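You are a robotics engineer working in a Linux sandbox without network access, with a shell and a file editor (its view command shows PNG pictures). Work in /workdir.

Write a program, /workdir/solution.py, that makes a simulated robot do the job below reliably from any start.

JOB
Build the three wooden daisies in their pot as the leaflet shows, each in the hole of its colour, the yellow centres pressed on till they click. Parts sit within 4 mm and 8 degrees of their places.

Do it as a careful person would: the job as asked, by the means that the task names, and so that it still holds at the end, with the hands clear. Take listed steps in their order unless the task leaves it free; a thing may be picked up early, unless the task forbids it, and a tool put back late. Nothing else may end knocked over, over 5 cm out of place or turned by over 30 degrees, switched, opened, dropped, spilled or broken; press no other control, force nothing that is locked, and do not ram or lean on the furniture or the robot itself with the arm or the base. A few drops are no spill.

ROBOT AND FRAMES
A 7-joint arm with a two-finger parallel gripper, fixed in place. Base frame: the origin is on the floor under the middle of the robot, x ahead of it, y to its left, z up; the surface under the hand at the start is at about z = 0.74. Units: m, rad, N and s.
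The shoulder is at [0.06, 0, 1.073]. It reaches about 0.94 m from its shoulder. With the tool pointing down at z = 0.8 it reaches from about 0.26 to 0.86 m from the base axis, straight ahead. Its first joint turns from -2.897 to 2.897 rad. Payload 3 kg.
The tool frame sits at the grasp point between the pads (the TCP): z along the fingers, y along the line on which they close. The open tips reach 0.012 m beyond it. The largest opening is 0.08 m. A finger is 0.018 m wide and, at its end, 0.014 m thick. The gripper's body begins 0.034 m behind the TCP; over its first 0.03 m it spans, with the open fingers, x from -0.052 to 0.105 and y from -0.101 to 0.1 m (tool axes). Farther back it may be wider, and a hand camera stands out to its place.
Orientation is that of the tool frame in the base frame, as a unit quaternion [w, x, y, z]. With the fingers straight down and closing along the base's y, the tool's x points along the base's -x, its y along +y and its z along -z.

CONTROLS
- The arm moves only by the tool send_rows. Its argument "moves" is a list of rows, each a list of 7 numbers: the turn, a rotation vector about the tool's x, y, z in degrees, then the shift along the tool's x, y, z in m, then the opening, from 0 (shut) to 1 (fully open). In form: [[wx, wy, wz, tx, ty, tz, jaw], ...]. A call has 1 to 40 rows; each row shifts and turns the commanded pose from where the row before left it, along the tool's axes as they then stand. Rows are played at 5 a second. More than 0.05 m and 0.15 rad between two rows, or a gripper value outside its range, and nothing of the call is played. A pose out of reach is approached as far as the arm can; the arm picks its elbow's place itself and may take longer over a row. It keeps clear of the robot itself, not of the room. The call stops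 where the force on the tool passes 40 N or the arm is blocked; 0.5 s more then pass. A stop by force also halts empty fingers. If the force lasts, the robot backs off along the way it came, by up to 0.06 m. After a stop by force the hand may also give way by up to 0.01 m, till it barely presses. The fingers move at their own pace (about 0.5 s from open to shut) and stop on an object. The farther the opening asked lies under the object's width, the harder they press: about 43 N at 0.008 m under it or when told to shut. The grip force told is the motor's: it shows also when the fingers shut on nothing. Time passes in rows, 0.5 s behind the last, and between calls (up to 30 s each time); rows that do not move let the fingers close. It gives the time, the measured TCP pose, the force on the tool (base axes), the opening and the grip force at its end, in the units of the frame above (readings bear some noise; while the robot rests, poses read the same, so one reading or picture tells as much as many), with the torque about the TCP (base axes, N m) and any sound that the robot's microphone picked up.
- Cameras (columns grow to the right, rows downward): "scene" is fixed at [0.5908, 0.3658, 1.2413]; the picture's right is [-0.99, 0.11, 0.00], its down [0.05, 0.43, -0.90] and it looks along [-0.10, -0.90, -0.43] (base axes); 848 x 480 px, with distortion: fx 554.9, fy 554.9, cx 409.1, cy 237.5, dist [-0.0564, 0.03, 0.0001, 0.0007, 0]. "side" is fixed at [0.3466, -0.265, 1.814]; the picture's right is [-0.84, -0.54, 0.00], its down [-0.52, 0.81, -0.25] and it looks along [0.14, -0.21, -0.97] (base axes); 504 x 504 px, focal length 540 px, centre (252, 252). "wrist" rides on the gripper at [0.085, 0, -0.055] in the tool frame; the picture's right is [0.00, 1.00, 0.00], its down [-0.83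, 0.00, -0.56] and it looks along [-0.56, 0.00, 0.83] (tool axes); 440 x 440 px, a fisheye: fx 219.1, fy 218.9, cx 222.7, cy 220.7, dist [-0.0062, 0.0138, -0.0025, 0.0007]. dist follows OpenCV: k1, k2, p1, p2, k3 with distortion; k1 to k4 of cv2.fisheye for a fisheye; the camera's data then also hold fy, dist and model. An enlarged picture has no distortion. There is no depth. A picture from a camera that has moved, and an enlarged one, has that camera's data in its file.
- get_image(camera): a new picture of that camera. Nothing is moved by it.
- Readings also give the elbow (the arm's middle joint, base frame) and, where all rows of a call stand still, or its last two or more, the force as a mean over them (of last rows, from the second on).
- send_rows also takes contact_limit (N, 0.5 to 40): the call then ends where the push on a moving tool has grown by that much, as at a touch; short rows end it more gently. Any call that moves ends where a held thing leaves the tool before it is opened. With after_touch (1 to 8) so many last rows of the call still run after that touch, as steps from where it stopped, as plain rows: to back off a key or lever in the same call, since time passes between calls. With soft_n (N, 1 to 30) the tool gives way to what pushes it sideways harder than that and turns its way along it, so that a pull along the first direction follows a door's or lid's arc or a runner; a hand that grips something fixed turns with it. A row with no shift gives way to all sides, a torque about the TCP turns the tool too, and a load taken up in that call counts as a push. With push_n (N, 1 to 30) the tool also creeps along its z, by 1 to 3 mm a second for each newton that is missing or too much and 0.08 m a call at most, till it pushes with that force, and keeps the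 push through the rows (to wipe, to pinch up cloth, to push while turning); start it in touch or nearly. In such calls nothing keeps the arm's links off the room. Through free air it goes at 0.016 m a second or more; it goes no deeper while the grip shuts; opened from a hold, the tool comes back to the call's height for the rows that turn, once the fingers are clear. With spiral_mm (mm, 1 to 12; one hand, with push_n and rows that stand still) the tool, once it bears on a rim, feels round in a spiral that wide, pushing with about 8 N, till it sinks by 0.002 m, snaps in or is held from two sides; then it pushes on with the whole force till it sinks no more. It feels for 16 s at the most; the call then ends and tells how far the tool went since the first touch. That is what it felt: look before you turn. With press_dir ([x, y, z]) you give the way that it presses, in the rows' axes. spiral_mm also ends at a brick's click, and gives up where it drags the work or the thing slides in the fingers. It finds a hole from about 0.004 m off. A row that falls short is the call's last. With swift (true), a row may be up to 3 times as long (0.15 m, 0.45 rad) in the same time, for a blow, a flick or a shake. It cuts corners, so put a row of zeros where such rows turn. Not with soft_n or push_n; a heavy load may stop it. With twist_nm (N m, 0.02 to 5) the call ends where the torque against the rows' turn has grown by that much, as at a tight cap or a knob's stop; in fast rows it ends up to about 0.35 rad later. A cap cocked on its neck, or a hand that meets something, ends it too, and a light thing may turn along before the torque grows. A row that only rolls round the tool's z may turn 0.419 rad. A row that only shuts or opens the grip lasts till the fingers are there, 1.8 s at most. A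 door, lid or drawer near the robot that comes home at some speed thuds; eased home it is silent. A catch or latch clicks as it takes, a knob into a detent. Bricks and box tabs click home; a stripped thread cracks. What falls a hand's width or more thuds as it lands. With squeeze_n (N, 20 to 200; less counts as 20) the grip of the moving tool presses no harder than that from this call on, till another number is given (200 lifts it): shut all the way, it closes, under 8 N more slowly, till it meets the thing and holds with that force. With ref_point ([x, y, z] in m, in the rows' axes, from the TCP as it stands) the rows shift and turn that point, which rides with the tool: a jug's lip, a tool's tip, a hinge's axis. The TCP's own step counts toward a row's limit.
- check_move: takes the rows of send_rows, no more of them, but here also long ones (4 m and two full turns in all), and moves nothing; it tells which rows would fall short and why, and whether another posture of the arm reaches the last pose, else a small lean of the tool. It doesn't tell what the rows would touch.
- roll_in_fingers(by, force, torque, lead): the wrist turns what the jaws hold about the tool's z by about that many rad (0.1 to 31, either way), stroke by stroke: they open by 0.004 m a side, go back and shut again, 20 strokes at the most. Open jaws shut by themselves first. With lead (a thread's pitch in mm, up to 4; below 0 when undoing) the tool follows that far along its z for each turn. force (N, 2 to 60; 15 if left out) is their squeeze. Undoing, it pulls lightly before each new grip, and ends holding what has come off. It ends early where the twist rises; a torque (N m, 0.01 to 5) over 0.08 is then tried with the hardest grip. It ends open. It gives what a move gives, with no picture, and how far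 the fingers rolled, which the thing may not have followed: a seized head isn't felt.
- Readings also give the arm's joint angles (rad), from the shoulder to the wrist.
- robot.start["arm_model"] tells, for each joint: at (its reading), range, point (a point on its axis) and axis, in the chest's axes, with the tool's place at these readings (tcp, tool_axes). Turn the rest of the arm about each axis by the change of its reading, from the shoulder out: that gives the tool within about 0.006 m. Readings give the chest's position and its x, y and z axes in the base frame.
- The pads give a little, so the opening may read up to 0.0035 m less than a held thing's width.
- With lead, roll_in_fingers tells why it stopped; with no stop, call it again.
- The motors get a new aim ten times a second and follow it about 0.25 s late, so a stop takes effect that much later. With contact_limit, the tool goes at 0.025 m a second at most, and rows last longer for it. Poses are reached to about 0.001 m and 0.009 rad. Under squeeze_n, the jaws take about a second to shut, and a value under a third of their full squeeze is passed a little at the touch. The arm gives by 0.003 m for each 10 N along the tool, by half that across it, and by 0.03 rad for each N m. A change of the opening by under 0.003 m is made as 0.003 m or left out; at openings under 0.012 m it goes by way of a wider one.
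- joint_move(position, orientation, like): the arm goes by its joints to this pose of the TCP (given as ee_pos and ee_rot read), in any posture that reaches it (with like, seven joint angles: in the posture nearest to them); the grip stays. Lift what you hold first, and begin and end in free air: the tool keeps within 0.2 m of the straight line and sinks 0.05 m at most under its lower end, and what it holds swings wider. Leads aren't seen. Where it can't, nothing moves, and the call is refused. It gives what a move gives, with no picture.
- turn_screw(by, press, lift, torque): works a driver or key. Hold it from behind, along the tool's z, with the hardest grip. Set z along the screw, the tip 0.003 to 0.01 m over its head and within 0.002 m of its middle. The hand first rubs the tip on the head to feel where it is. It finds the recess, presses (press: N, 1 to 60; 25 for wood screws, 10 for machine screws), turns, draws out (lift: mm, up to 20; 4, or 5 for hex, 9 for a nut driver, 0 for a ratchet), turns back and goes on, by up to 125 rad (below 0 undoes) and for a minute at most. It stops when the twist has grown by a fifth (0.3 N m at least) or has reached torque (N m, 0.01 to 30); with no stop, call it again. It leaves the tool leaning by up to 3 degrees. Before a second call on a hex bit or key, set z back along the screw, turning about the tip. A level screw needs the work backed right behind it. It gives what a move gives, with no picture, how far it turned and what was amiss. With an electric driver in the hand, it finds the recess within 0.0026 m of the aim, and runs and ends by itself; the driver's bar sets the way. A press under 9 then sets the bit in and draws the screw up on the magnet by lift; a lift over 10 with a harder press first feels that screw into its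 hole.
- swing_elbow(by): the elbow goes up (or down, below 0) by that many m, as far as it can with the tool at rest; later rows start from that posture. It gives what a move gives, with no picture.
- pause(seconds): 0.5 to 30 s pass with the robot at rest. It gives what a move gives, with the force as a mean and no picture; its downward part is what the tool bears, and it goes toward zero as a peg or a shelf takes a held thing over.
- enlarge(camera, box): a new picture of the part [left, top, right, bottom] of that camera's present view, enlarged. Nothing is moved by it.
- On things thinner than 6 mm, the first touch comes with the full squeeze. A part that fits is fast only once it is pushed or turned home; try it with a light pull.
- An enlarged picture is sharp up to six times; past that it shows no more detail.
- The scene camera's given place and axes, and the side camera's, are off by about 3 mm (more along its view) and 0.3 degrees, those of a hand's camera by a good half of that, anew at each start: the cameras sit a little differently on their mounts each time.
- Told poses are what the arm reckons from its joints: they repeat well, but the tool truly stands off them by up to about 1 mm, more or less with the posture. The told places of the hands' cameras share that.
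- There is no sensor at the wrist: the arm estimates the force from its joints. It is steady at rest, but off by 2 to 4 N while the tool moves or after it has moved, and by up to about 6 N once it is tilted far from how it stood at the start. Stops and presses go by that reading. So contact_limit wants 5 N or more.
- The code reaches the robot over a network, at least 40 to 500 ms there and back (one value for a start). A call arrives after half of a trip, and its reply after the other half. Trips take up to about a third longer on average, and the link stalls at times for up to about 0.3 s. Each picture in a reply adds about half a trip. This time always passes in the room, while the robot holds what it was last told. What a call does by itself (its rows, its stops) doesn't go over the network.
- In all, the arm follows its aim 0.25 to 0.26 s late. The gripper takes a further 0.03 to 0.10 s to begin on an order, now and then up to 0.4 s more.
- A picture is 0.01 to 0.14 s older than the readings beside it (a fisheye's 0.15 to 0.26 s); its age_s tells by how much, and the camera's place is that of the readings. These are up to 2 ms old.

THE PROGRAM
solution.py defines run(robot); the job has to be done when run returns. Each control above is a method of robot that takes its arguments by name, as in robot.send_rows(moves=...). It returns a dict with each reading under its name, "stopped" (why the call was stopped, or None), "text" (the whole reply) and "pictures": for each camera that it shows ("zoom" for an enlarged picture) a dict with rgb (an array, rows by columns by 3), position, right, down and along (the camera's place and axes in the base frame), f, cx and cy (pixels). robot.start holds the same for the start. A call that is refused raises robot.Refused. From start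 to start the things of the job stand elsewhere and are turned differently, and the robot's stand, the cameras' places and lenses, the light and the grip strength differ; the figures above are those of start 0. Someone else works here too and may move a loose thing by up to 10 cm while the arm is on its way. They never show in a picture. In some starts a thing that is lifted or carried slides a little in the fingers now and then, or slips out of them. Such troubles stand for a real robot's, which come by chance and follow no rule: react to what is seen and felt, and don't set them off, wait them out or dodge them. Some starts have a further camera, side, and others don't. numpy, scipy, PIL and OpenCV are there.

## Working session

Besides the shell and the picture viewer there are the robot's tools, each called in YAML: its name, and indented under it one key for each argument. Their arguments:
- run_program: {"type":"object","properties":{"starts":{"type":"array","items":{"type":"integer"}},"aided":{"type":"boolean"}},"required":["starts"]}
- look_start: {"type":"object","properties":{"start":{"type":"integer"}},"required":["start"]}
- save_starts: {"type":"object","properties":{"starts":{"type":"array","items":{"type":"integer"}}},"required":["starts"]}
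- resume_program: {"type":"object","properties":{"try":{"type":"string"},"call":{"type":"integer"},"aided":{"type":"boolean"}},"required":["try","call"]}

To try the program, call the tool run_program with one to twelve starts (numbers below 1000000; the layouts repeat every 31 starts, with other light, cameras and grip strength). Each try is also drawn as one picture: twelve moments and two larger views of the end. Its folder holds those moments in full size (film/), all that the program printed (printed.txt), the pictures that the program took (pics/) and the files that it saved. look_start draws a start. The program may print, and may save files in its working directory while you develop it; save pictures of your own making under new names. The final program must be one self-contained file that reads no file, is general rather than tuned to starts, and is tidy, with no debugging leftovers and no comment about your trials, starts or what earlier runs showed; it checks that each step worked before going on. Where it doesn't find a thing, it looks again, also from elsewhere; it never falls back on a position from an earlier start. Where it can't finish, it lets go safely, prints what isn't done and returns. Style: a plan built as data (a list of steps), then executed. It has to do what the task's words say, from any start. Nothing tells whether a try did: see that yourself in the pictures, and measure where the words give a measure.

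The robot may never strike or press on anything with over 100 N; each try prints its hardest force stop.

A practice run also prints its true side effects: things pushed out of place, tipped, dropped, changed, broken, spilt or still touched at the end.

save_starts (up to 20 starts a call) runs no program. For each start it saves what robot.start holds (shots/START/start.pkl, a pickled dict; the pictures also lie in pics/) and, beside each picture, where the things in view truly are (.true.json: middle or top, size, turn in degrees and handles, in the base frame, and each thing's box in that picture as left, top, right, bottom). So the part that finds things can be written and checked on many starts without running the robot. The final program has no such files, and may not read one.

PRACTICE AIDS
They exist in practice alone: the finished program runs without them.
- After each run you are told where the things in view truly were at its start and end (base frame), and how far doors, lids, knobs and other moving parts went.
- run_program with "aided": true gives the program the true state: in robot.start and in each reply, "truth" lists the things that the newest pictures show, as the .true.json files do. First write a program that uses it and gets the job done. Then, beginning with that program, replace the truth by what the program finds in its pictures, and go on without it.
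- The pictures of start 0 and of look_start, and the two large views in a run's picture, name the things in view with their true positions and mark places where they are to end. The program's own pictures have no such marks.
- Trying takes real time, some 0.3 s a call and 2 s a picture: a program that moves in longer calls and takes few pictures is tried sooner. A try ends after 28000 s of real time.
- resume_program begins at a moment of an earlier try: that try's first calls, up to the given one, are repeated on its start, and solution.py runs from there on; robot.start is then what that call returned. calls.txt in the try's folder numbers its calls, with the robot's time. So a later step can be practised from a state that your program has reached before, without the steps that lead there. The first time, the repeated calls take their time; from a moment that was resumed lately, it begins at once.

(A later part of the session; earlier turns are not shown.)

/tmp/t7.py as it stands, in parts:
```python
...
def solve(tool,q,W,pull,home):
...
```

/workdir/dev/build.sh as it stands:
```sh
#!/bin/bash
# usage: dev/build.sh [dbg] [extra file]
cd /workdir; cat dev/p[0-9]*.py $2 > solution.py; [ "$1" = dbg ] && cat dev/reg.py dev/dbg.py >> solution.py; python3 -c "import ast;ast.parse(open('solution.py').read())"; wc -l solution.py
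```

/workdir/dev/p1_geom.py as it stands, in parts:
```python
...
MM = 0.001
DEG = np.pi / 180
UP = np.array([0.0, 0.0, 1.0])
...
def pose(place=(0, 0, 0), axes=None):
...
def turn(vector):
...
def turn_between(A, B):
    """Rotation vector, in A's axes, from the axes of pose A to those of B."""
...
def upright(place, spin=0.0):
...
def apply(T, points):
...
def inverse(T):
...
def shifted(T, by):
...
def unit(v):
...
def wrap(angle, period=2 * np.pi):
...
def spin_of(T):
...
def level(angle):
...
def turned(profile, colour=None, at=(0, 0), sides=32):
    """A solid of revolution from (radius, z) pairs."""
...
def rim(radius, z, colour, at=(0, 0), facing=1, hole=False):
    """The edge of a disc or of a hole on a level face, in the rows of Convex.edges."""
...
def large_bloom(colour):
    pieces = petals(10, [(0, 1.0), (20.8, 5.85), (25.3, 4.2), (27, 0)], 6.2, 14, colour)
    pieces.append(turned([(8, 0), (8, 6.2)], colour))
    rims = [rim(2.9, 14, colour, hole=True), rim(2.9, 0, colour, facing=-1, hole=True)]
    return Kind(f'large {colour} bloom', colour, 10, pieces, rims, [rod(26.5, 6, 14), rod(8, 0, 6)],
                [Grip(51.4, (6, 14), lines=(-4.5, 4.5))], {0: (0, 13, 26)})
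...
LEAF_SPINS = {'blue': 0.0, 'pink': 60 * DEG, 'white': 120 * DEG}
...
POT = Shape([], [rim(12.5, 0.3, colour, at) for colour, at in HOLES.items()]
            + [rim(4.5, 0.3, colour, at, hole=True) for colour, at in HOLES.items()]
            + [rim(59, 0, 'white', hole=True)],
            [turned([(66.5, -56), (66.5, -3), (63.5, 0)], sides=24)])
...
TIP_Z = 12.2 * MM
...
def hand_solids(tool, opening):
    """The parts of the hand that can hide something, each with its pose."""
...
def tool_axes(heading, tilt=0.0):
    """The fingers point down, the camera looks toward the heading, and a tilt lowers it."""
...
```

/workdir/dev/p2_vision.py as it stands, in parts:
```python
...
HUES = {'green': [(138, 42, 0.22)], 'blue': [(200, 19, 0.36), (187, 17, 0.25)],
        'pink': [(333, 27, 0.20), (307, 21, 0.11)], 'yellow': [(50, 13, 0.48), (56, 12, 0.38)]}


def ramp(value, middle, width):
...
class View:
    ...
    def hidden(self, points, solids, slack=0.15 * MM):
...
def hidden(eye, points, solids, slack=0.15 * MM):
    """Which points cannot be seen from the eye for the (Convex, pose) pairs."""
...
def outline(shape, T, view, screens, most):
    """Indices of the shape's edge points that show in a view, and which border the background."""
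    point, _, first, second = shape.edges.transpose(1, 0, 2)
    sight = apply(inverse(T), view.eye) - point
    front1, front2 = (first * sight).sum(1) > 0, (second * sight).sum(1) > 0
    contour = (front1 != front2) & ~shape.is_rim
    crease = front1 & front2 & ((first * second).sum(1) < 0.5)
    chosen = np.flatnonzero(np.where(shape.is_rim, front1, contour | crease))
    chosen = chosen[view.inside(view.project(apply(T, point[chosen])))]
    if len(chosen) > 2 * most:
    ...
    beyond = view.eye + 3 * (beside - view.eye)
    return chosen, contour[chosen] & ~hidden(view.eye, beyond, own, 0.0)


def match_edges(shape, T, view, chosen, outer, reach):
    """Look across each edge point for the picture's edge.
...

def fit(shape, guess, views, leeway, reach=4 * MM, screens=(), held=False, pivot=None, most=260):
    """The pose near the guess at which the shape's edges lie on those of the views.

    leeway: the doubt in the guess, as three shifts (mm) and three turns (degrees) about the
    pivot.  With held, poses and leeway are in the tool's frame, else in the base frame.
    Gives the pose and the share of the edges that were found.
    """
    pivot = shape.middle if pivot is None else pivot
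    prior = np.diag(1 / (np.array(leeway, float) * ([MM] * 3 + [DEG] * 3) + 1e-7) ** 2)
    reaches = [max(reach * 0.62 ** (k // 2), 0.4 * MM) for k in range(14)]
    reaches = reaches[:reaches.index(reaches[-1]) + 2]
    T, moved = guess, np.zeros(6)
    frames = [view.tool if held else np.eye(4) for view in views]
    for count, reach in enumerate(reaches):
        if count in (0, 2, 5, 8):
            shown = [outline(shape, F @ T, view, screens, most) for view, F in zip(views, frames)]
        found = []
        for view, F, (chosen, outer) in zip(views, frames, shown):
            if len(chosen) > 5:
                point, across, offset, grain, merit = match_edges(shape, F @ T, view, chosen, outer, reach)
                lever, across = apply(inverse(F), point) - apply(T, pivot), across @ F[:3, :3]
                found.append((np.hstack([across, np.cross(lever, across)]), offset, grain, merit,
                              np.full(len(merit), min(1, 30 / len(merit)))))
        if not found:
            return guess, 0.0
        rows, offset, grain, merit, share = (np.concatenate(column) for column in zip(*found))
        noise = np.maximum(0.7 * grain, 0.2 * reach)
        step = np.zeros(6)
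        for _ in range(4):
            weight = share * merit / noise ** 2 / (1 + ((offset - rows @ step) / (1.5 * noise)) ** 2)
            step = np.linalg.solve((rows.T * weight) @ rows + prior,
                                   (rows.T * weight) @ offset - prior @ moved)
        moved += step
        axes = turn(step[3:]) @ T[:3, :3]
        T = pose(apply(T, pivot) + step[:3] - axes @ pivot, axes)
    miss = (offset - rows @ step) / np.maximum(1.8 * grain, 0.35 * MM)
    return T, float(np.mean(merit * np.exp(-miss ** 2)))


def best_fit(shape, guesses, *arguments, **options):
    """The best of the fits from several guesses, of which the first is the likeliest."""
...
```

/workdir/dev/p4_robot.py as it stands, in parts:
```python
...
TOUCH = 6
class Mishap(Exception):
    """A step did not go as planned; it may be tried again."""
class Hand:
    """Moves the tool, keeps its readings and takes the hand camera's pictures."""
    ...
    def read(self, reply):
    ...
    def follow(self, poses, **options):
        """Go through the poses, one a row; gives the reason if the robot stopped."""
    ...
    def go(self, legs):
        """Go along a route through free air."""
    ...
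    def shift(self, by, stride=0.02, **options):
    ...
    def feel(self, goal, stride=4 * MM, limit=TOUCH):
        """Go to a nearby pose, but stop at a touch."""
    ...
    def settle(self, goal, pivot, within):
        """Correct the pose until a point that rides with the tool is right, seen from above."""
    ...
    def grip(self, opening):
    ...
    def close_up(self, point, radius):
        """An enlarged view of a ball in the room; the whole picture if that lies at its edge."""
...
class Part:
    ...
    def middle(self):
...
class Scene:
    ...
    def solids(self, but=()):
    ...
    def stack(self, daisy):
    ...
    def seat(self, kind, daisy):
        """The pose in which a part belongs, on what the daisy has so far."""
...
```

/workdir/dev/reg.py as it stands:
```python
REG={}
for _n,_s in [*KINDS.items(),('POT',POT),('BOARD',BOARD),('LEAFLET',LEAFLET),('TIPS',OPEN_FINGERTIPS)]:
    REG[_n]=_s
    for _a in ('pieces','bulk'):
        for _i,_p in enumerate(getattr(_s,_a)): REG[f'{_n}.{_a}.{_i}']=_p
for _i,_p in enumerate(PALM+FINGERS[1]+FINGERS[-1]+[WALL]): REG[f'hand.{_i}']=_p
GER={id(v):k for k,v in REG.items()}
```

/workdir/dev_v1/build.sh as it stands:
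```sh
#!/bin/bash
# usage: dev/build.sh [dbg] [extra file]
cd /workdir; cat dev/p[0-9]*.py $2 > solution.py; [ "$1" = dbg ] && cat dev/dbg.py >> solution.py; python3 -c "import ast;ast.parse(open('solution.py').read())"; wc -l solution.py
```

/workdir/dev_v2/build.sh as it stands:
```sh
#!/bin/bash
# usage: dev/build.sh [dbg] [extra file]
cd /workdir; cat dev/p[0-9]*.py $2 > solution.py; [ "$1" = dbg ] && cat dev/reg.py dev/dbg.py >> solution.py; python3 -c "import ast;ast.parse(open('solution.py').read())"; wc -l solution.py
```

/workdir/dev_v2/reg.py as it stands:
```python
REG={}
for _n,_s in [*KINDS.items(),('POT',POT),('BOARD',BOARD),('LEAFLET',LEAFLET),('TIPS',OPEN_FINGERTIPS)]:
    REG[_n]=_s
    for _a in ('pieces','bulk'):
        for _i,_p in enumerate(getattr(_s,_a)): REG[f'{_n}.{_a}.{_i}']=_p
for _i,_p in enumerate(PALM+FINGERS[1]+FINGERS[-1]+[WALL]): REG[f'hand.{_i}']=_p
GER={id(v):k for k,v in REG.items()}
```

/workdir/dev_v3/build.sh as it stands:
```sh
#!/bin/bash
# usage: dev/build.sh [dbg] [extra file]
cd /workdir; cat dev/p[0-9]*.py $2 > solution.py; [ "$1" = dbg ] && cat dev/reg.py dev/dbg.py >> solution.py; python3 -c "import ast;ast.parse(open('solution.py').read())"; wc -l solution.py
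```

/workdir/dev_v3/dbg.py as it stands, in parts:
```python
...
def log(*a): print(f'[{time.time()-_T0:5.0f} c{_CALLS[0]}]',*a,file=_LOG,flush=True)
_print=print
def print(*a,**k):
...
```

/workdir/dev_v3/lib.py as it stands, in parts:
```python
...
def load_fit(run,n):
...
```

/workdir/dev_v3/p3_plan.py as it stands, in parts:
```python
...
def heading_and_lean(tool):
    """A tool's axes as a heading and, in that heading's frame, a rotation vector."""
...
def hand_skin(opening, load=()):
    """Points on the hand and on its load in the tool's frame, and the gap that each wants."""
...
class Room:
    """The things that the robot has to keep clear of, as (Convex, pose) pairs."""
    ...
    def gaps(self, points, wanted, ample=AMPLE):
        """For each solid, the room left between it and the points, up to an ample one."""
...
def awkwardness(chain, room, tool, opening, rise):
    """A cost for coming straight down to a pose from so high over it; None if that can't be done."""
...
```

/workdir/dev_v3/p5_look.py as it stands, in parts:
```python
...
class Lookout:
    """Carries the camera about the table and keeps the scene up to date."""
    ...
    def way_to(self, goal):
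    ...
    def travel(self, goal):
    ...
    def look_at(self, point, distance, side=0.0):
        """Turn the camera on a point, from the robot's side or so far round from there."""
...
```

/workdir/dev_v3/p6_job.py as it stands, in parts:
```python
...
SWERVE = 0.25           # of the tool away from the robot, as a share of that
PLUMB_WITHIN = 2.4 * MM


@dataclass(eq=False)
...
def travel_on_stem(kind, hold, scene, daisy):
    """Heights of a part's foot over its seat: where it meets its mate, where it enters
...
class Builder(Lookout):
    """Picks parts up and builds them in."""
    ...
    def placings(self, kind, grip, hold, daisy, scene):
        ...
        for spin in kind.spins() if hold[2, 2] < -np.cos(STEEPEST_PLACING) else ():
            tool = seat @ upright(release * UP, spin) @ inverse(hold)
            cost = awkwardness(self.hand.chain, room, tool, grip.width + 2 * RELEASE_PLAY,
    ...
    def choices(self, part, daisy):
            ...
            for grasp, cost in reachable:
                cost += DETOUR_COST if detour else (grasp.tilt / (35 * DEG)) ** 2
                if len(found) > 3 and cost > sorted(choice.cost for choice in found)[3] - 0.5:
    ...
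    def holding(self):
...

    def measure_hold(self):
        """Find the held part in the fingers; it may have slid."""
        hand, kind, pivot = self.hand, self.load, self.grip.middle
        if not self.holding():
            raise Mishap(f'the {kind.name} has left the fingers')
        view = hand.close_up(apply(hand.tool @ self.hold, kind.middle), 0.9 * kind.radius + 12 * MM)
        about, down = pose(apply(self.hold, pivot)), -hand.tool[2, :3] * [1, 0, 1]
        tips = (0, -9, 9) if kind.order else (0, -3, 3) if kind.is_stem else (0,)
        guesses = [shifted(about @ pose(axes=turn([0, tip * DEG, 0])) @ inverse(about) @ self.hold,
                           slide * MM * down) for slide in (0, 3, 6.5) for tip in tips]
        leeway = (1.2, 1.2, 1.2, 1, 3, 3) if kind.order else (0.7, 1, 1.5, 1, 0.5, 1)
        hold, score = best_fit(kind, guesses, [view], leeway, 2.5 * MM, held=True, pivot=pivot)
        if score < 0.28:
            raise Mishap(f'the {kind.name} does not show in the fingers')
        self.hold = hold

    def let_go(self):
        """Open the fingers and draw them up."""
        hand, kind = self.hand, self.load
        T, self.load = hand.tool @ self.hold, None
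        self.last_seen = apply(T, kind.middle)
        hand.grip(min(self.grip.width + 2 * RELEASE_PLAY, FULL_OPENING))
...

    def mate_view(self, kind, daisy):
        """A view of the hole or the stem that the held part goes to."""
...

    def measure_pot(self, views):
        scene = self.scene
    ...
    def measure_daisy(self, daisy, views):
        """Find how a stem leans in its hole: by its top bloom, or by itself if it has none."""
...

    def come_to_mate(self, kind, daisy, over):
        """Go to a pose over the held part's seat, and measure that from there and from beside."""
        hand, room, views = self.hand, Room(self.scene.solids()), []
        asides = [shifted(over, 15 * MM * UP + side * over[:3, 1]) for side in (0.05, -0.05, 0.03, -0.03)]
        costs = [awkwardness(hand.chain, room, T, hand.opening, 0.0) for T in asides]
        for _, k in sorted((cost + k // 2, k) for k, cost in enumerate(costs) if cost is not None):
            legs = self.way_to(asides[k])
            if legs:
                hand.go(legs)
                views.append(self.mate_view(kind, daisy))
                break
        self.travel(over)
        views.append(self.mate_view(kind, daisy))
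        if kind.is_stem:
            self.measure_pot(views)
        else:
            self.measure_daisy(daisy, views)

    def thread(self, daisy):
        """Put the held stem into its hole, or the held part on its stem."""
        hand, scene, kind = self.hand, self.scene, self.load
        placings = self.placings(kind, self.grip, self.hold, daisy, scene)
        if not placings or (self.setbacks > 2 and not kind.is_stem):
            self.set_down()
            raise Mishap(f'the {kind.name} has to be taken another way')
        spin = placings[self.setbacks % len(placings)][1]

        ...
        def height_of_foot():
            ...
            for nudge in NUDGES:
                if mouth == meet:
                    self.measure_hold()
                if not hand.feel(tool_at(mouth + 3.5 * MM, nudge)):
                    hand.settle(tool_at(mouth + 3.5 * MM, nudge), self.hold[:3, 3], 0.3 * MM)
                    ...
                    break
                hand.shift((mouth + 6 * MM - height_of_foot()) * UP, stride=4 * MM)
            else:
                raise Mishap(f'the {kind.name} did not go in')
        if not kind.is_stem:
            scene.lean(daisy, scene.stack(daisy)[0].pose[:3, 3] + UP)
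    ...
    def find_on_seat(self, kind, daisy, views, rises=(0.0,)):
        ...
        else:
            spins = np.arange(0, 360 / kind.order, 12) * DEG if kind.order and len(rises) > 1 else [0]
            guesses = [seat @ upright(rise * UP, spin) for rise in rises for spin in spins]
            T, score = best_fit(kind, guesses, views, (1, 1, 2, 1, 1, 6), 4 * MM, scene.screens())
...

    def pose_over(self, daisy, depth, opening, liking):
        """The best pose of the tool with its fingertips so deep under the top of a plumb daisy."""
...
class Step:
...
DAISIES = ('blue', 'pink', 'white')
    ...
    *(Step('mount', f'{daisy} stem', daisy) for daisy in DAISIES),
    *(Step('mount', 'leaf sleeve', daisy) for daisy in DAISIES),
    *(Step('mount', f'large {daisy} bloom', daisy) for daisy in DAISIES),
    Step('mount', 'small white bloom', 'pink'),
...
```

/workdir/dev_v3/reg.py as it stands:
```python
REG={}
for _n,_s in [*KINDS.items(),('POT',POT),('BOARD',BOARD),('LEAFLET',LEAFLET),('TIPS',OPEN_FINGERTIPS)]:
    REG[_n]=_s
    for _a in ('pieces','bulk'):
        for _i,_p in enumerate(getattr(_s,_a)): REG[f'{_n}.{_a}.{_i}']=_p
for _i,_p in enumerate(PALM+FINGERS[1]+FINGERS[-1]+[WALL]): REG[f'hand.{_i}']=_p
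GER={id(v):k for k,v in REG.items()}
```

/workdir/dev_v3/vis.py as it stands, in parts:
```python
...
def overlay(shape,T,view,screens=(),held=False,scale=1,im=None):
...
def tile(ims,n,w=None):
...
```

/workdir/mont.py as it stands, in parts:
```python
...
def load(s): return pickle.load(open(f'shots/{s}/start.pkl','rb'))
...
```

View /tmp/a.png

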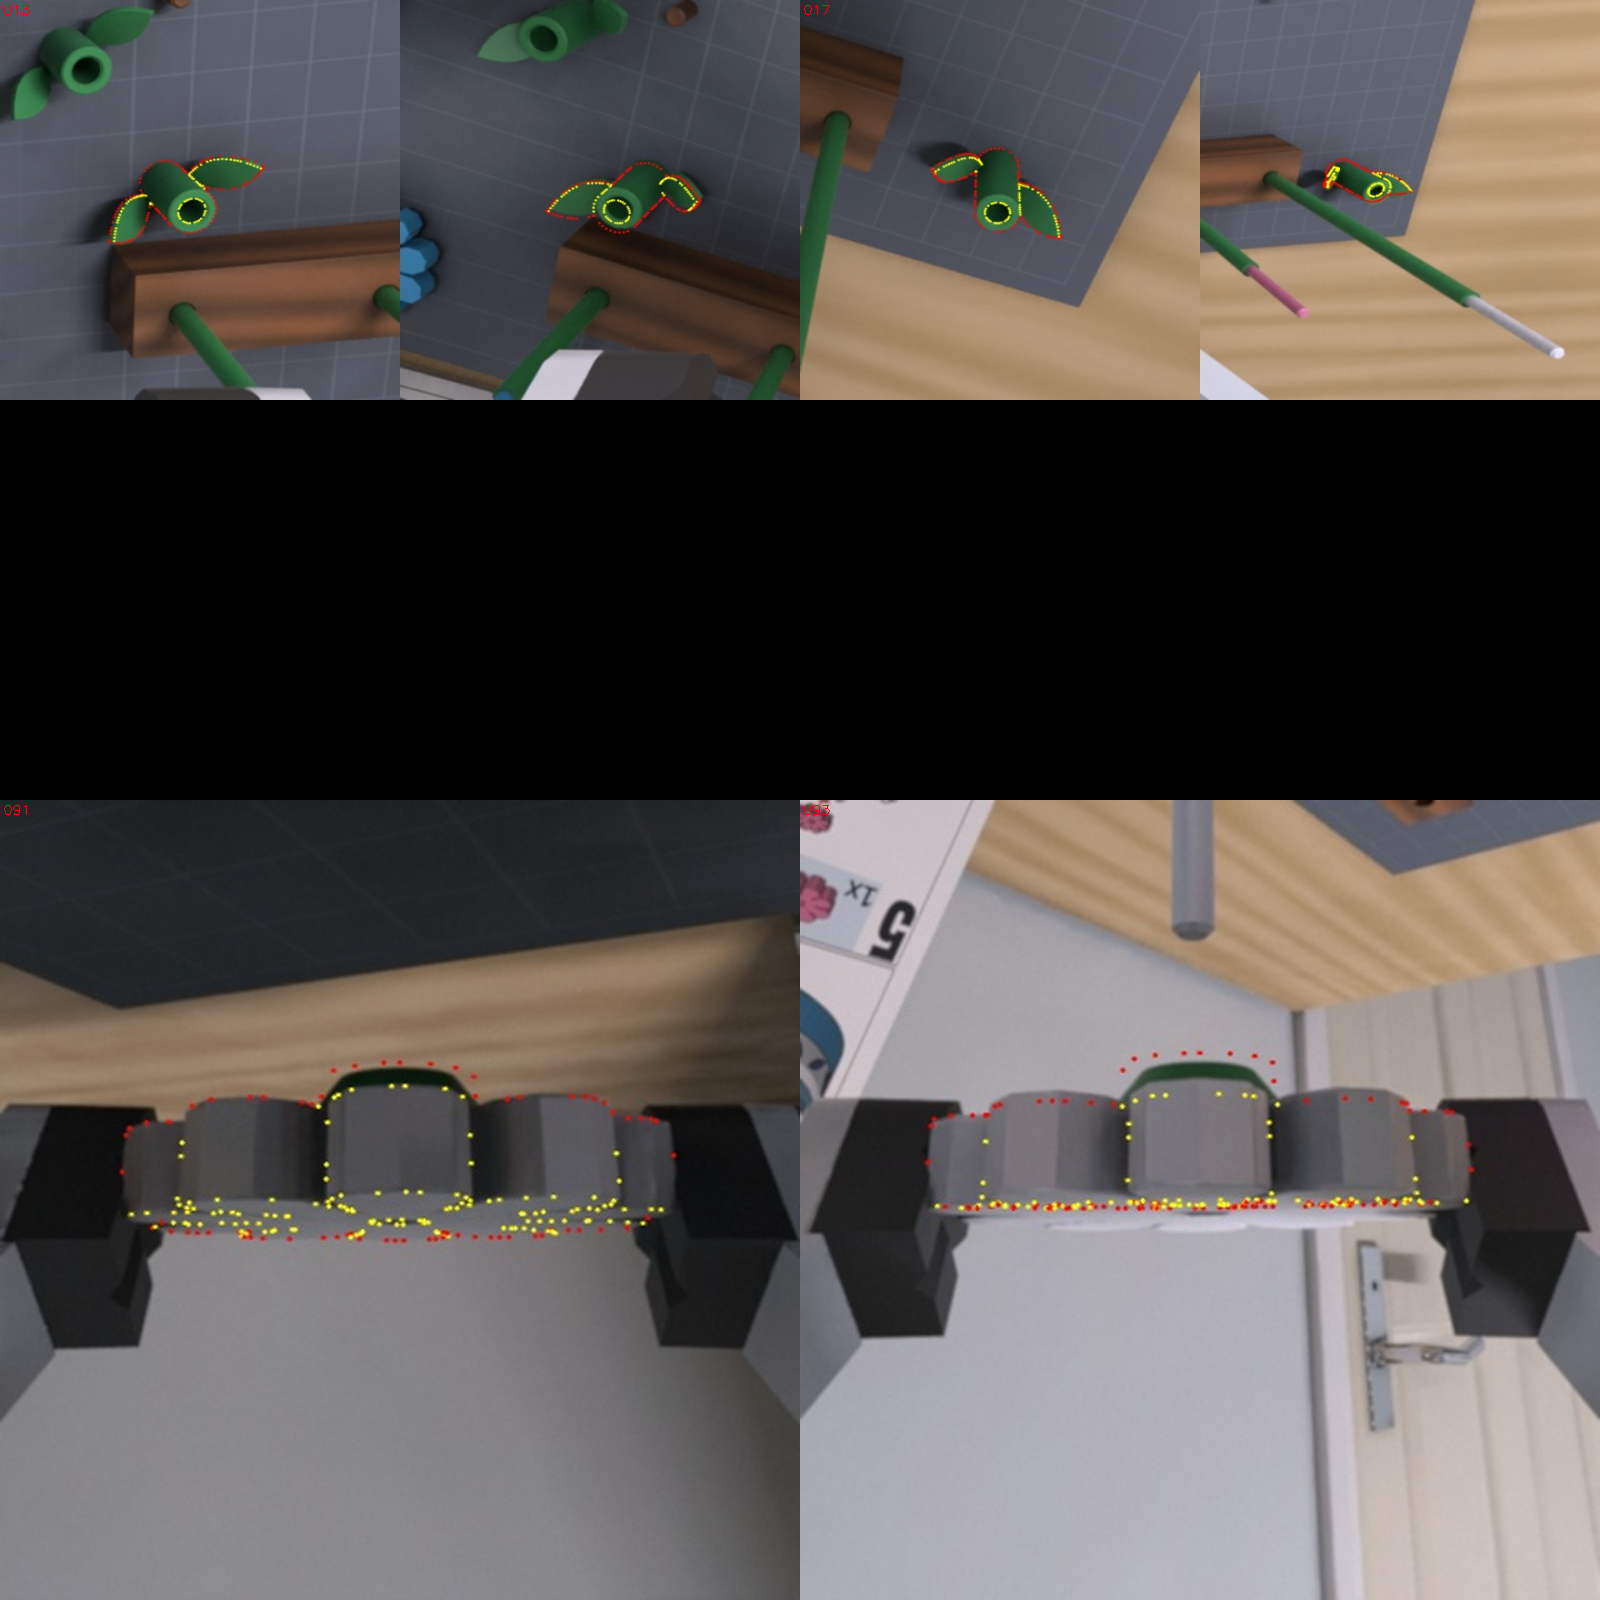

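```bash
cd /workdir && python3 - <<'EOF'
def sub(f,a,b,n=1):
    s=open(f).read(); assert s.count(a)==n,(f,a,s.count(a)); open(f,'w').write(s.replace(a,b))
f='dev/p2_vision.py'
s=open(f).read()
a=s.index('def fit(shape'); b=s.index('def best_fit')
s=s[:a]+'''def fit(shape, guess, views, leeway, reach=4 * MM, screens=(), held=False, pivot=None, most=260):
    """The pose near the guess at which the shape's edges lie on those of the views.

    leeway: the doubt in the guess, as three shifts (mm) and three turns (degrees) about the
    pivot.  With held, poses and leeway are in the tool's frame, else in the base frame.
    Several views may each see the shape a little shifted, as the camera never points quite as
    told.  Gives the pose and the share of the edges that were found.
    """
    pivot = shape.middle if pivot is None else pivot
    frames = [view.tool if held else np.eye(4) for view in views]
    astray = [POINTING_ERROR * np.linalg.norm(apply(F @ guess, pivot) - view.eye) * (len(views) > 1)
              for view, F in zip(views, frames)]
    doubts = np.r_[np.multiply(leeway, [MM] * 3 + [DEG] * 3), np.repeat(astray, 3)]
    prior, moved, T = np.diag(1 / (doubts + 1e-7) ** 2), np.zeros(len(doubts)), guess
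    reaches = [max(reach * 0.62 ** (k // 2), 0.4 * MM) for k in range(14)]
    for count, reach in enumerate(reaches[:reaches.index(reaches[-1]) + 2]):
        seen = [shifted(F @ T, by) for F, by in zip(frames, moved[6:].reshape(-1, 3))]
        if count in (0, 2, 5, 8):
            shown = [outline(shape, W, view, screens, most) for view, W in zip(views, seen)]
        found = []
        for view, F, W, own, (chosen, outer) in zip(views, frames, seen, np.eye(len(views)), shown):
            if len(chosen) > 5:
                point, across, offset, grain, merit = match_edges(shape, W, view, chosen, outer, reach)
                twist = np.cross(point - apply(W, pivot), across)
                rows = np.hstack([across @ F[:3, :3], twist @ F[:3, :3], np.kron(own, across)])
                found.append((rows, offset, grain, merit, np.full(len(merit), min(1, 30 / len(merit)))))
        if not found:
            return guess, 0.0
        rows, offset, grain, merit, share = (np.concatenate(column) for column in zip(*found))
        noise = np.maximum(0.7 * grain, 0.2 * reach)
        step = np.zeros(len(moved))
        for _ in range(4):
            weight = share * merit / noise ** 2 / (1 + ((offset - rows @ step) / (1.5 * noise)) ** 2)
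            step = np.linalg.solve((rows.T * weight) @ rows + prior,
                                   (rows.T * weight) @ offset - prior @ moved)
        moved += step
        axes = turn(step[3:6]) @ T[:3, :3]
        T = pose(apply(T, pivot) + step[:3] - axes @ pivot, axes)
    miss = (offset - rows @ step) / np.maximum(1.8 * grain, 0.35 * MM)
    return T, float(np.mean(merit * np.exp(-miss ** 2)))


'''+s[b:]
open(f,'w').write(s)
sub(f,"""        'pink': [(333, 27, 0.20), (307, 21, 0.11)], 'yellow': [(50, 13, 0.48), (56, 12, 0.38)]}
""","""        'pink': [(333, 27, 0.20), (307, 21, 0.11)], 'yellow': [(50, 13, 0.48), (56, 12, 0.38)]}
POINTING_ERROR = 0.1 * DEG
""")
sub(f,"""    sight = apply(inverse(T), view.eye) - point
    front1, front2 = (first * sight).sum(1) > 0, (second * sight).sum(1) > 0
    contour = (front1 != front2) & ~shape.is_rim
    crease = front1 & front2 & ((first * second).sum(1) < 0.5)
    chosen = np.flatnonzero(np.where(shape.is_rim, front1, contour | crease))
""","""    sight = unit(apply(inverse(T), view.eye) - point)
    facing1, facing2 = (first * sight).sum(1), (second * sight).sum(1)
    contour = ((facing1 > 0) != (facing2 > 0)) & ~shape.is_rim
    crease = (facing1 > 0) & (facing2 > 0) & ((first * second).sum(1) < 0.5)
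    chosen = np.flatnonzero(np.where(shape.is_rim, facing1 > GRAZING, contour | crease))
""")
sub(f,"""    return chosen, contour[chosen] & ~hidden(view.eye, beyond, own, 0.0)
""","""    outer = contour[chosen] & ~hidden(view.eye, beyond, own, 0.0)
    plain = outer | (np.maximum(facing1, facing2)[chosen] > GRAZING)
    return chosen[plain], outer[plain]
""")
sub(f,"""POINTING_ERROR = 0.1 * DEG
""","""POINTING_ERROR = 0.1 * DEG
GRAZING = np.sin(10 * DEG)
""")
sub('dev/p1_geom.py',"""    pieces.append(turned([(8, 0), (8, 6.2)], colour))
    rims = [rim(2.9, 14, colour, hole=True), rim(2.9, 0, colour, facing=-1, hole=True)]""","""    pieces.append(turned([(8, 0), (8, 6.2)], 'green'))
    rims = [rim(2.9, 14, colour, hole=True), rim(2.9, 0, 'green', facing=-1, hole=True)]""")
EOF
cat > /tmp/t.py <<'EOF'
exec(open('/workdir/dev/lib.py').read())
import collections
N={'yellow centre':'daisy centre','blue stem':'short stem','pink stem':'medium stem','white stem':'long stem'}
def err(d,T):
    k=d['shape']; W=d['views'][-1].tool@T if d['held'] else T
    if not hasattr(k,'name'): return np.array([0,0,(T[2,3]-0.805)*1000]) if k is POT else np.zeros(3)
    c=[t for t in d['truth'] if t['name']==N.get(k.name,k.name)]
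    p=apply(W,k.middle); t=min(c,key=lambda t:np.linalg.norm(t['centre']-p)); return (p-t['centre'])*1000
ch=collections.defaultdict(list)
for run in sys.argv[1:]:
    for f in sorted(glob.glob(run+'/fits/*.pkl'))[:100]:
        n=int(f[-7:-4]); d=load_fit(run,n)
        if not d['views'] or d['score']==0: continue
        T,s=fit(d['shape'],d['result'] if d['who'] in('measure_hold','measure_daisy') else d['guess'],d['views'],d['leeway'],d['reach'],d['screens'],d['held'],d['pivot'])
        e0,e1=err(d,d['result']),err(d,T)
        if np.linalg.norm(e0)>8: continue
        ch[d['who'],min(len(d['views']),2),getattr(d['shape'],'name','pot').split()[-1]].append((d['score'],s,np.linalg.norm(e0[:2]),np.linalg.norm(e1[:2]),abs(e0[2]),abs(e1[2])))
for c,v in sorted(ch.items()): print(c,len(v),np.mean(v,0).round(2).tolist(),np.min(v,0).round(2).tolist()[:2],np.max(v,0).round(1).tolist()[2:])
EOF
time python3 /tmp/t.py runs/017_start{0,2,7,16,6}
```

```text
('find_on_seat', 1, 'bloom') 21 [0.66, 0.65, 0.8, 0.8, 0.97, 0.97] [0.51, 0.51] [1.5, 1.5, 1.9, 1.9]
('find_on_seat', 1, 'centre') 1 [0.62, 0.69, 1.48, 1.47, 0.89, 0.89] [0.62, 0.69] [1.5, 1.5, 0.9, 0.9]
('find_on_seat', 1, 'sleeve') 15 [0.61, 0.62, 0.76, 0.76, 0.75, 0.76] [0.53, 0.54] [1.4, 1.4, 1.5, 1.5]
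('find_on_seat', 1, 'stem') 15 [0.65, 0.64, 0.82, 0.82, 0.77, 0.78] [0.53, 0.51] [1.6, 1.6, 1.5, 1.6]
('find_pot', 1, 'pot') 5 [0.79, 0.79, 0.0, 0.0, 0.99, 0.99] [0.7, 0.7] [0.0, 0.0, 1.8, 1.8]
('look_again', 1, 'stem') 15 [0.65, 0.64, 0.9, 0.9, 0.93, 0.94] [0.54, 0.53] [1.6, 1.6, 1.8, 1.8]
('measure_daisy', 2, 'bloom') 9 [0.64, 0.68, 0.91, 0.89, 0.7, 0.85] [0.55, 0.61] [1.8, 1.5, 1.3, 1.3]
('measure_daisy', 2, 'stem') 30 [0.59, 0.64, 0.74, 0.76, 0.44, 0.44] [0.42, 0.55] [1.4, 1.4, 1.1, 1.1]
('measure_hold', 1, 'bloom') 47 [0.6, 0.61, 0.84, 0.85, 0.99, 1.01] [0.3, 0.3] [1.5, 1.6, 2.0, 2.0]
('measure_hold', 1, 'centre') 5 [0.69, 0.7, 0.97, 0.98, 1.02, 1.06] [0.63, 0.64] [1.9, 1.9, 1.5, 1.5]
('measure_hold', 1, 'sleeve') 31 [0.59, 0.61, 0.72, 0.71, 0.84, 0.87] [0.46, 0.49] [1.6, 1.5, 1.9, 1.9]
('measure_hold', 1, 'stem') 33 [0.63, 0.64, 0.85, 0.87, 0.97, 1.12] [0.53, 0.54] [1.9, 2.1, 1.8, 2.2]
('measure_mount', 2, 'pot') 5 [0.74, 0.75, 0.0, 0.0, 0.0, 0.0] [0.7, 0.7] [0.0, 0.0, 0.0, 0.0]
('measure_pot', 2, 'pot') 15 [0.72, 0.77, 0.0, 0.0, 0.44, 0.37] [0.62, 0.64] [0.0, 0.0, 1.1, 1.0]
('refit', 1, 'bloom') 71 [0.74, 0.74, 0.87, 0.87, 0.81, 0.81] [0.41, 0.41] [3.1, 3.1, 1.8, 1.8]
('refit', 1, 'centre') 19 [0.61, 0.62, 1.04, 1.05, 1.26, 1.26] [0.39, 0.44] [2.7, 2.7, 3.9, 3.9]
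('refit', 1, 'sleeve') 39 [0.59, 0.59, 0.75, 0.76, 0.65, 0.65] [0.49, 0.49] [2.6, 2.6, 1.8, 1.7]
('refit', 2, 'bloom') 52 [0.59, 0.73, 1.28, 1.17, 1.15, 0.83] [0.45, 0.58] [2.9, 2.9, 4.3, 5.3]
('refit', 2, 'centre') 23 [0.58, 0.73, 1.57, 1.47, 0.68, 0.63] [0.25, 0.46] [4.3, 3.1, 3.3, 3.2]
('refit', 2, 'sleeve') 36 [0.45, 0.59, 1.26, 1.32, 0.85, 0.61] [0.33, 0.52] [2.7, 2.4, 3.4, 2.3]
('survey', 2, 'pot') 10 [0.62, 0.7, 0.0, 0.0, 0.23, 0.41] [0.54, 0.55] [0.0, 0.0, 1.2, 1.7]
real	0m41.956s
user	0m38.935s
sys	0m1.018s
```

```bash
cd /workdir && cat > /tmp/t.py <<'EOF'
exec(open('/workdir/dev/lib.py').read())
ims=[]
for n in (91,93):
    d=load_fit('runs/017_start0',n); k=d['shape']
    about=pose(apply(d['guess'],d['pivot']))
    for tip in (0,-3,3,-9,9):
        g=about@pose(axes=turn([0,tip*DEG,0]))@inverse(about)@d['guess']
        T,s=fit(k,g,d['views'],d['leeway'],d['reach'],d['screens'],d['held'],d['pivot'])
        print(n,tip,round(s,2),apply(T,k.middle)*1000,np.arctan2(T[0,2],-T[2,2])/DEG)
        if tip==0: ims.append(overlay(k,T,d['views'][0],held=True,scale=2)[400:900])
cv2.imwrite('/tmp/a.png',tile(ims,1))
EOF
python3 /tmp/t.py; grep "fit#\(89\|9[0-4]\)\|choices large white" runs/017_start0/log.txt | cut -c1-250
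```

```text
91 0 0.3 [ 3.5396 -0.0143  8.9108] -30.397961214615606
91 -3 0.29 [3.4621 0.0145 8.9458] -30.389328547397525
91 3 0.3 [ 3.5497 -0.0162  8.909 ] -30.41496410363119
91 -9 0.29 [3.4356 0.0256 8.9421] -30.337540831711106
91 9 0.2 [3.4574 0.0539 8.9216] -35.66810225490056
93 0 0.33 [ 4.0217 -0.0222  9.6772] -32.845746212565984
93 -3 0.39 [ 3.5179 -0.0318  8.8725] -30.16907913217276
93 3 0.37 [ 4.1001 -0.0258  9.5883] -34.41423093522754
93 -9 0.39 [ 3.4929 -0.0352  8.8817] -30.133029476637454
93 9 0.36 [ 4.1232 -0.0277  9.5713] -34.50855428280875
[  692 c300]  choices large white bloom [322.91 116.26   6.87] 4 [(2.2, 30, 0), (2.2, -30, 0), (2.8, 30, 0), (2.8, -30, 0)] 2.2s
[  697 c303]   fit#89 refit large white bloom n=1 score 0.41 [ 323.1 -825.4  748.2] lean 0.7 spin 3.0 moved [ 0.18 -0.01 -0.4 ] [ 0.5   0.1  -0.05] err [-1.87  2.5  -0.76] (true yaw -176.0 tilt 0)
[  698 c303]   fit#90 refit large white bloom n=1 score 0.54 [ 323.8 -827.8  747.4] lean 0.0 spin 3.1 moved [ 0.71 -2.4  -1.25] [0.   0.   0.02] err [-1.18  0.19 -1.64] (true yaw -176.0 tilt 0)
[  712 c317]   fit#91 measure_hold large white bloom held n=1 score 0.30 [ 6.97 -0.03 14.99] moved [-0.15  0.03 -0.46] [0.13 0.12 0.16] err [-1.11  0.41 -1.27] (true yaw -177.0 tilt 0)
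[  725 c321]   fit#92 measure_daisy white stem n=2 score 0.57 [ 487.9 -529.5  779.9] lean 0.6 spin -135.0 moved [1.06 0.42 0.01] [-0.1   0.57  0.  ] err [-0.53 -0.21 -1.11] (true yaw -150.0 tilt 0)
[  727 c322]   fit#93 measure_hold large white bloom held n=1 score 0.34 [ 8.09 -0.08 15.31] moved [ 1.12 -0.05  0.32] [ 3.94  1.42 -0.07] err [-0.73 -0.15 -1.81] (true yaw -99.0 tilt 0)
[  743 c328]   fit#94 find_on_seat large white bloom n=1 score 0.51 [ 488.1 -530.3  908.6] lean 0.2 spin -134.4 moved [ 1.21 -0.38 -0.27] [-0.11  0.16  0.6 ] err [ 0.07  0.64 -1.39] (true yaw -98.0 tilt 0)
```

View /tmp/a.png

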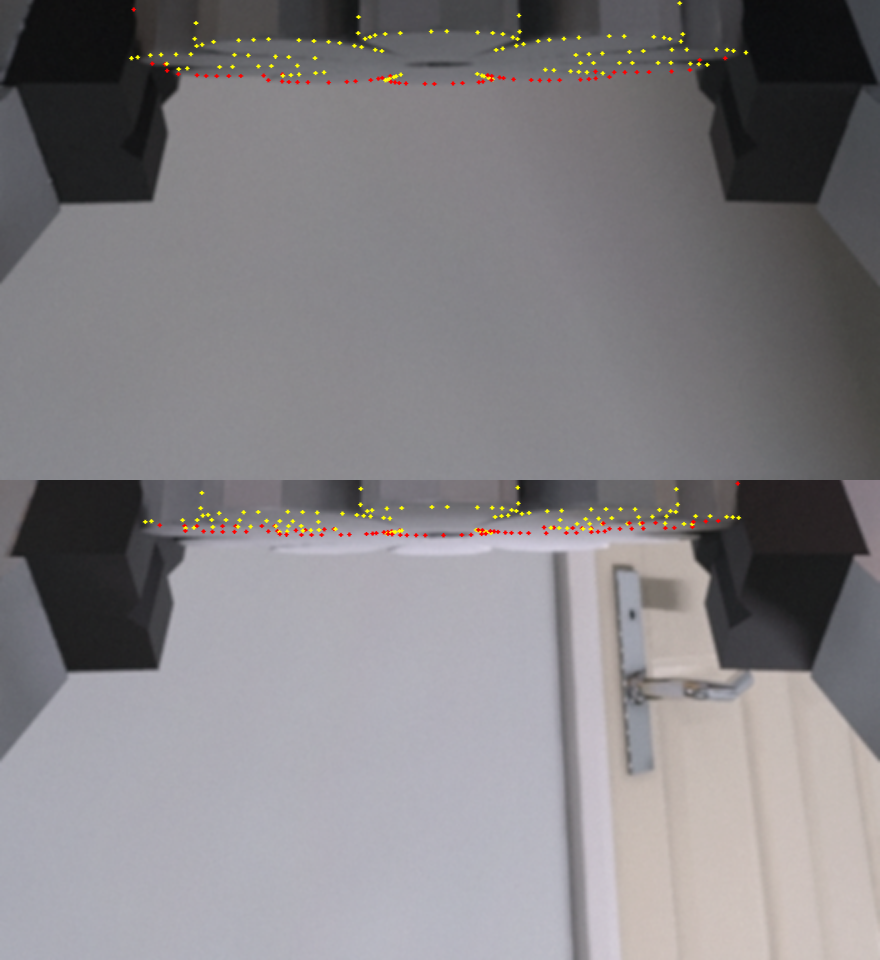

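```bash
cd /workdir && python3 - <<'EOF'
def sub(f,a,b,n=1):
    s=open(f).read(); assert s.count(a)==n,(f,a,s.count(a)); open(f,'w').write(s.replace(a,b))
f='dev/p6_job.py'
sub(f,"tool = seat @ upright(release * UP, spin) @ inverse(hold)","tool = seat @ upright(max(release, 2 * MM) * UP, spin) @ inverse(hold)")
sub(f,"(grasp.tilt / (35 * DEG)) ** 2","((grasp.tilt / DEG + 4) / 35) ** 2")
s=open(f).read()
a=s.index('    def measure_hold(self):'); b=s.index('    def let_go(self):')
s=s[:a]+'''    def measure_hold(self):
        """Find the held part in the fingers; tells whether it has slid or turned much."""
        hand, kind, pivot, before = self.hand, self.load, self.grip.middle, self.hold
        if not self.holding():
            raise Mishap(f'the {kind.name} has left the fingers')
        view = hand.close_up(apply(hand.tool @ before, kind.middle), 0.9 * kind.radius + 12 * MM)
        about, down = pose(apply(before, pivot)), -hand.tool[2, :3] * [1, 0, 1]
        tips = (0, -9, 9) if kind.order else (0, -3, 3) if kind.is_stem else (0,)
        spins = (-30, -20, -10, 10, 20, 30) if len(self.grip.spins) > 1 else ()
        turns = [about @ pose(axes=turn([0, tip * DEG, 0])) @ inverse(about) @ before for tip in tips]
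        turns += [before @ upright((0, 0, 0), spin * DEG) for spin in spins]
        guesses = [shifted(T, slide * MM * down) for slide in (0, 3, 6.5) for T in turns]
        leeway = (1.2, 1.2, 1.2, 1, 3, 3) if kind.order else (0.7, 1, 1.5, 1, 0.5, 1)
        hold, score = best_fit(kind, guesses, [view], leeway, 2.5 * MM, held=True, pivot=pivot)
        if score < 0.22:
            raise Mishap(f'the {kind.name} does not show in the fingers')
        self.hold = hold
        return (np.linalg.norm(apply(hold, pivot) - apply(before, pivot)) > 5 * MM
                or np.linalg.norm(turn_between(before, hold)) > 6 * DEG)

'''+s[b:]
a=s.index('    def mate_view(self'); b=s.index('    def measure_pot(self')
s=s[:a]+'''    def mate(self, kind, daisy):
        """A point of the hole or the stem that the held part goes to."""
        height = travel_on_stem(kind, self.hold, self.scene, daisy)[0] - 12 * MM * (not kind.is_stem)
        return apply(self.scene.seat(kind, daisy), height * UP)

    def load_solids(self, tool):
        return [(piece, tool @ self.hold) for piece in self.load.bulk]

    def view_past_load(self, point):
        view = self.hand.close_up(point, 0.032)
        view.hand += self.load_solids(view.tool)
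        return view

'''+s[b:]
a=s.index('    def come_to_mate(self'); b=s.index('    def thread(self')
s=s[:a]+'''    def come_to_mate(self, kind, daisy, over):
        """Go to a pose over the held part's seat, and measure that from beside and from there."""
        hand, room, mate = self.hand, Room(self.scene.solids()), self.mate(kind, daisy)
        asides, views = [], []
        for reach, side in itertools.product((0.05, 0.03, 0.075), (90, -90, 135, -135, 45, -45)):
            T = shifted(over, 15 * MM * UP + reach * level(heading_and_lean(over)[0] + side * DEG))
            cost = awkwardness(hand.chain, room, T, hand.opening, 0.0)
            screens = hand_solids(T, hand.opening) + self.load_solids(T)
            if cost is not None and not hidden((T @ hand.mount)[:3, 3], mate[None], screens, -4 * MM)[0]:
                asides.append((cost + 40 * abs(reach - 0.05) + abs(np.cos(side * DEG)), T))
        for _, T in sorted(asides, key=lambda entry: entry[0])[:5]:
            legs = self.way_to(T)
            if legs:
                hand.go(legs)
                views.append(self.view_past_load(mate))
                break
        self.travel(over)
        if self.measure_hold():
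            raise Mishap(f'the {kind.name} has slid in the fingers')
        views.append(self.view_past_load(mate))
        if kind.is_stem:
            self.measure_pot(views)
        else:
            self.measure_daisy(daisy, views)

'''+s[b:]
open(f,'w').write(s)
sub(f,"""                if mouth == meet:
                    self.measure_hold()
                if not hand.feel""","""                if not hand.feel""")
sub(f,"""                hand.shift((mouth + 6 * MM - height_of_foot()) * UP, stride=4 * MM)
""","""                hand.shift((mouth + 6 * MM - height_of_foot()) * UP, stride=4 * MM)
                if mouth == meet:
                    self.measure_hold()
""")
sub(f,"""    def pose_over(self, daisy, depth""",'''    def leaf_pushes(self, sleeve, way):
        """Poses of the shut fingertips beside a leaf, to push it round one way; the best first."""
        chain, room, found = self.hand.chain, Room(self.scene.solids()), []
        for leaf, heading, tilt in itertools.product((0, 180), np.arange(0, 360, 15), (0, -15, 15, -30, 30)):
            axes = tool_axes(heading * DEG, tilt * DEG)
            aside = 10 * MM + np.abs(axes[1, :2]) @ [9 * MM, 15 * MM]
            tips = np.array([26 * MM, -way * aside, 11 * MM])
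            T = upright(sleeve.pose[:3, 3], spin_of(sleeve.pose) + leaf * DEG) @ pose(tips - TIP_Z * axes[:, 2], axes)
            cost = awkwardness(chain, room, T, 0.0, 0.03)
            found += [] if cost is None else [(cost + abs(tilt) / 60, T)]
        return [T for _, T in sorted(found, key=lambda entry: entry[0])]

    def turn_leaves(self, name, daisy):
        """Push a sleeve round on its stem, if its leaves do not point as the leaflet shows."""
        hand, scene, sleeve = self.hand, self.scene, self.scene.stack(daisy)[1]
        for _ in range(3):
            miss = wrap(spin_of(scene.pot) + LEAF_SPINS[daisy] - spin_of(sleeve.pose), np.pi)
            if abs(miss) < LEAVES_WITHIN:
                return
            hand.grip(0.0)
            itself, points = Room([(piece, sleeve.pose) for piece in sleeve.kind.bulk]), hand_skin(0.0)[0]
            room = Room(scene.solids([sleeve]))
            axis = pose(sleeve.pose[:3, 3])
            for tool in self.leaf_pushes(sleeve, np.sign(miss))[:12]:
                arc = [axis @ upright((0, 0, 0), np.sign(miss) * k * DEG) @ inverse(axis) @ tool for k in range(120)]
                touch = next((k for k, T in enumerate(arc) if itself.gaps(apply(T, points), -1 * MM).min() < 0), 120)
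                arc = arc[:touch + int(abs(miss) / DEG) + 1]
                legs = (touch < 30 and awkwardness(hand.chain, room, arc[-1], 0.0, 0.0) is not None
                        and self.way_to(shifted(tool, 30 * MM * UP)))
                if legs:
                    break
            else:
                print(f'The leaves of the {daisy} daisy cannot be reached to turn them.')
                return
            hand.go(legs)
            if not hand.feel(tool):
                hand.settle(tool, TIP_Z * UP, 0.5 * MM)
                hand.follow(arc[::-3][::-1] + arc[-1:], contact_limit=TOUCH)
                sleeve.pose = sleeve.pose @ upright((0, 0, 0), miss)
                hand.follow(arc[:-13:-3])
            hand.shift(30 * MM * UP, stride=6 * MM)
            self.look_at(sleeve.middle(), 0.2)
            view = hand.close_up(sleeve.middle(), sleeve.kind.radius + 8 * MM)
            guesses = [sleeve.pose @ upright((0, 0, 0), k * 10 * DEG) for k in (0, *range(-8, 10))]
            T, score = best_fit(sleeve.kind, guesses, [view], (1, 1, 1, 1, 1, 6), 3 * MM, scene.screens([sleeve]))
            sleeve.pose = upright(sleeve.pose[:3, 3], spin_of(T))

    def pose_over(self, daisy, depth''')
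sub(f,"PLUMB_WITHIN = 2.4 * MM\n","PLUMB_WITHIN = 2.4 * MM\nLEAVES_WITHIN = 5 * DEG\n")
sub(f,"""    *(Step('mount', 'leaf sleeve', daisy) for daisy in DAISIES),
""","""    *(Step(action, 'leaf sleeve', daisy) for daisy in DAISIES for action in ('mount', 'turn_leaves')),
""")
sub(f,"""            spins = np.arange(0, 360 / kind.order, 12) * DEG if kind.order and len(rises) > 1 else [0]
""","""            spins = np.arange(0, 360 / kind.order, 12) * DEG if kind.order else [0]
""")
EOF
grep -n "sleeve" runs/017_start*/log.txt | grep find_on_seat | sed 's/.*start//; s/log.txt.*score/ /; s/moved.*err/err/' | cut -c1-150
```

```text
0/  0.54 [ 419.8 -512.4  803.7] lean 0.7 spin -134.1 err [-1.34  0.53 -1.35] (true yaw -134.0 tilt 0)
0/  0.53 [ 469.4 -462.9  803.5] lean 0.3 spin -75.0 err [-0.68  0.02 -1.46] (true yaw -75.0 tilt 0)
0/  0.55 [ 485.9 -530.7  803.7] lean 0.3 spin -15.0 err [-1.12 -0.74 -1.33] (true yaw 165.0 tilt 0)
1/  0.72 [659.3  34.4 805. ] lean 0.5 spin -89.9 err [-0.69  0.3  -0.02] (true yaw -90.0 tilt 0)
1/  0.67 [660.2 105.8 805.1] lean 0.4 spin -30.7 err [ 0.16 -0.16  0.07] (true yaw -31.0 tilt 0)
1/  0.63 [720.5  70.  805.4] lean 0.4 spin 29.7 err [0.42 0.03 0.41] (true yaw -151.0 tilt 0)
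16/  0.61 [659.8 -15.  805. ] lean 0.6 spin -89.6 err [-0.18 -0.15  0.01] (true yaw 90.0 tilt 0)
16/  0.56 [659.5  55.4 805. ] lean 0.8 spin -30.1 err [-0.37 -0.81 -0.03] (true yaw 150.0 tilt 0)
16/  0.55 [719.5  19.7 805.1] lean 0.1 spin 29.7 err [-0.51 -1.31  0.11] (true yaw 30.0 tilt 0)
19/  0.73 [658.8  35.1 804.5] lean 0.5 spin -89.8 err [-0.19  0.04 -0.51] (true yaw -90.0 tilt 0)
19/  0.62 [659.6 104.5 804.6] lean 0.4 spin -29.9 err [-0.31 -0.51 -0.39] (true yaw -30.0 tilt 0)
19/  0.68 [720.1  70.1 805.3] lean 0.2 spin 29.9 err [1.18 0.14 0.26] (true yaw 30.0 tilt 0)
2/  0.72 [ 609.6 -115.2  803.7] lean 0.3 spin -89.5 err [ 0.63 -0.26 -1.27] (true yaw 90.0 tilt 0)
2/  0.66 [610.4 -45.  803.7] lean 0.2 spin -30.4 err [ 0.33  0.04 -1.28] (true yaw -30.0 tilt 0)
2/  0.68 [668.9 -80.5 804.2] lean 0.2 spin 29.9 err [-0.17  0.45 -0.78] (true yaw 30.0 tilt 0)
6/  0.64 [610.6 -64.9 804.2] lean 0.4 spin -89.1 err [-0.4   0.04 -0.84] (true yaw 90.0 tilt 0)
6/  0.65 [609.4   5.  803.6] lean 0.2 spin -23.1 err [-0.66  0.08 -1.42] (true yaw -23.0 tilt 0)
6/  0.63 [668.9 -30.2 804.1] lean 0.4 spin 31.0 err [-1.07 -0.27 -0.86] (true yaw 31.0 tilt 0)
7/  0.67 [ 658.7 -114.4  804.7] lean 0.5 spin -89.7 err [-0.23  0.48 -0.33] (true yaw 90.0 tilt 0)
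7/  0.61 [659.4 -43.5 805.1] lean 0.3 spin -31.6 err [0.34 0.52 0.13] (true yaw 149.0 tilt 0)
7/  0.62 [719.8 -79.4 805. ] lean 0.3 spin 30.4 err [-0.29  0.57 -0.  ] (true yaw -150.0 tilt 0)
9/  0.69 [ 609.  -115.4  804.7] lean 0.6 spin -89.9 err [-0.96 -0.51 -0.28] (true yaw -90.0 tilt 0)
9/  0.66 [609.5 -45.  803.7] lean 0.5 spin -29.8 err [-0.59 -0.14 -1.26] (true yaw -30.0 tilt 0)
9/  0.66 [668.6 -79.8 805.2] lean 0.7 spin 30.6 err [-0.35  0.07  0.22] (true yaw 31.0 tilt 0)
```

```bash
cd /workdir && cat > dev/sab.py <<'EOF'


# ======== practice only: let parts go on purpose, to try the recovery
import random, zlib
DROP={'stem':0.25,'sleeve':0.35,'bloom':0.3,'centre':0.4}; MISSPIN=0.5; SALT=1
_rng=random.Random(); _B=[None]; _dropped=set()
_binit=Lookout.__init__
def _bi(self,robot):
    _binit(self,robot); _B[0]=self; _rng.seed(zlib.crc32(np.asarray(robot.start['pictures']['wrist']['rgb']).tobytes())+SALT)
Lookout.__init__=_bi
_go=Hand.go
def _sgo(self,legs):
    b=_B[0]
    if b is not None and b.load is not None and getattr(b,'sab',None):
        b.sab=False; poses=[T for leg in legs for T in leg]; k=max(1,int(_rng.random()*len(poses)))
        _go(self,[poses[:k]]); log('SABOTAGE drop',b.load.name,f'at {k}/{len(poses)}',self.tool[:3,3]*1000); _print('SABOTAGE drop',b.load.name,np.round(self.tool[:3,3],3))
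        self.grip(b.grip.width+6*MM); self.follow([self.aim]*2); self.grip(0.0)
        raise Mishap('the arm stopped on its way: the held thing left the tool')
    _go(self,legs)
Hand.go=_sgo
_mount=Builder.mount
def _smount(self,name,daisy):
    if (name,daisy) not in _dropped:
        _dropped.add((name,daisy)); self.sab=_rng.random()<DROP[name.split()[-1]]
        self.misspin=(name=='leaf sleeve' and _rng.random()<MISSPIN)*_rng.choice([-1,1])*_rng.uniform(7,35)*DEG
        if self.misspin: log('SABOTAGE spin',self.misspin/DEG); _print('SABOTAGE spin',round(self.misspin/DEG))
    LEAF_SPINS[daisy]+=self.misspin
    try: _mount(self,name,daisy)
    finally: LEAF_SPINS[daisy]-=self.misspin
Builder.mount=_smount
EOF
dev/build.sh dbg dev/sab.py
```

```text
2138 solution.py
```

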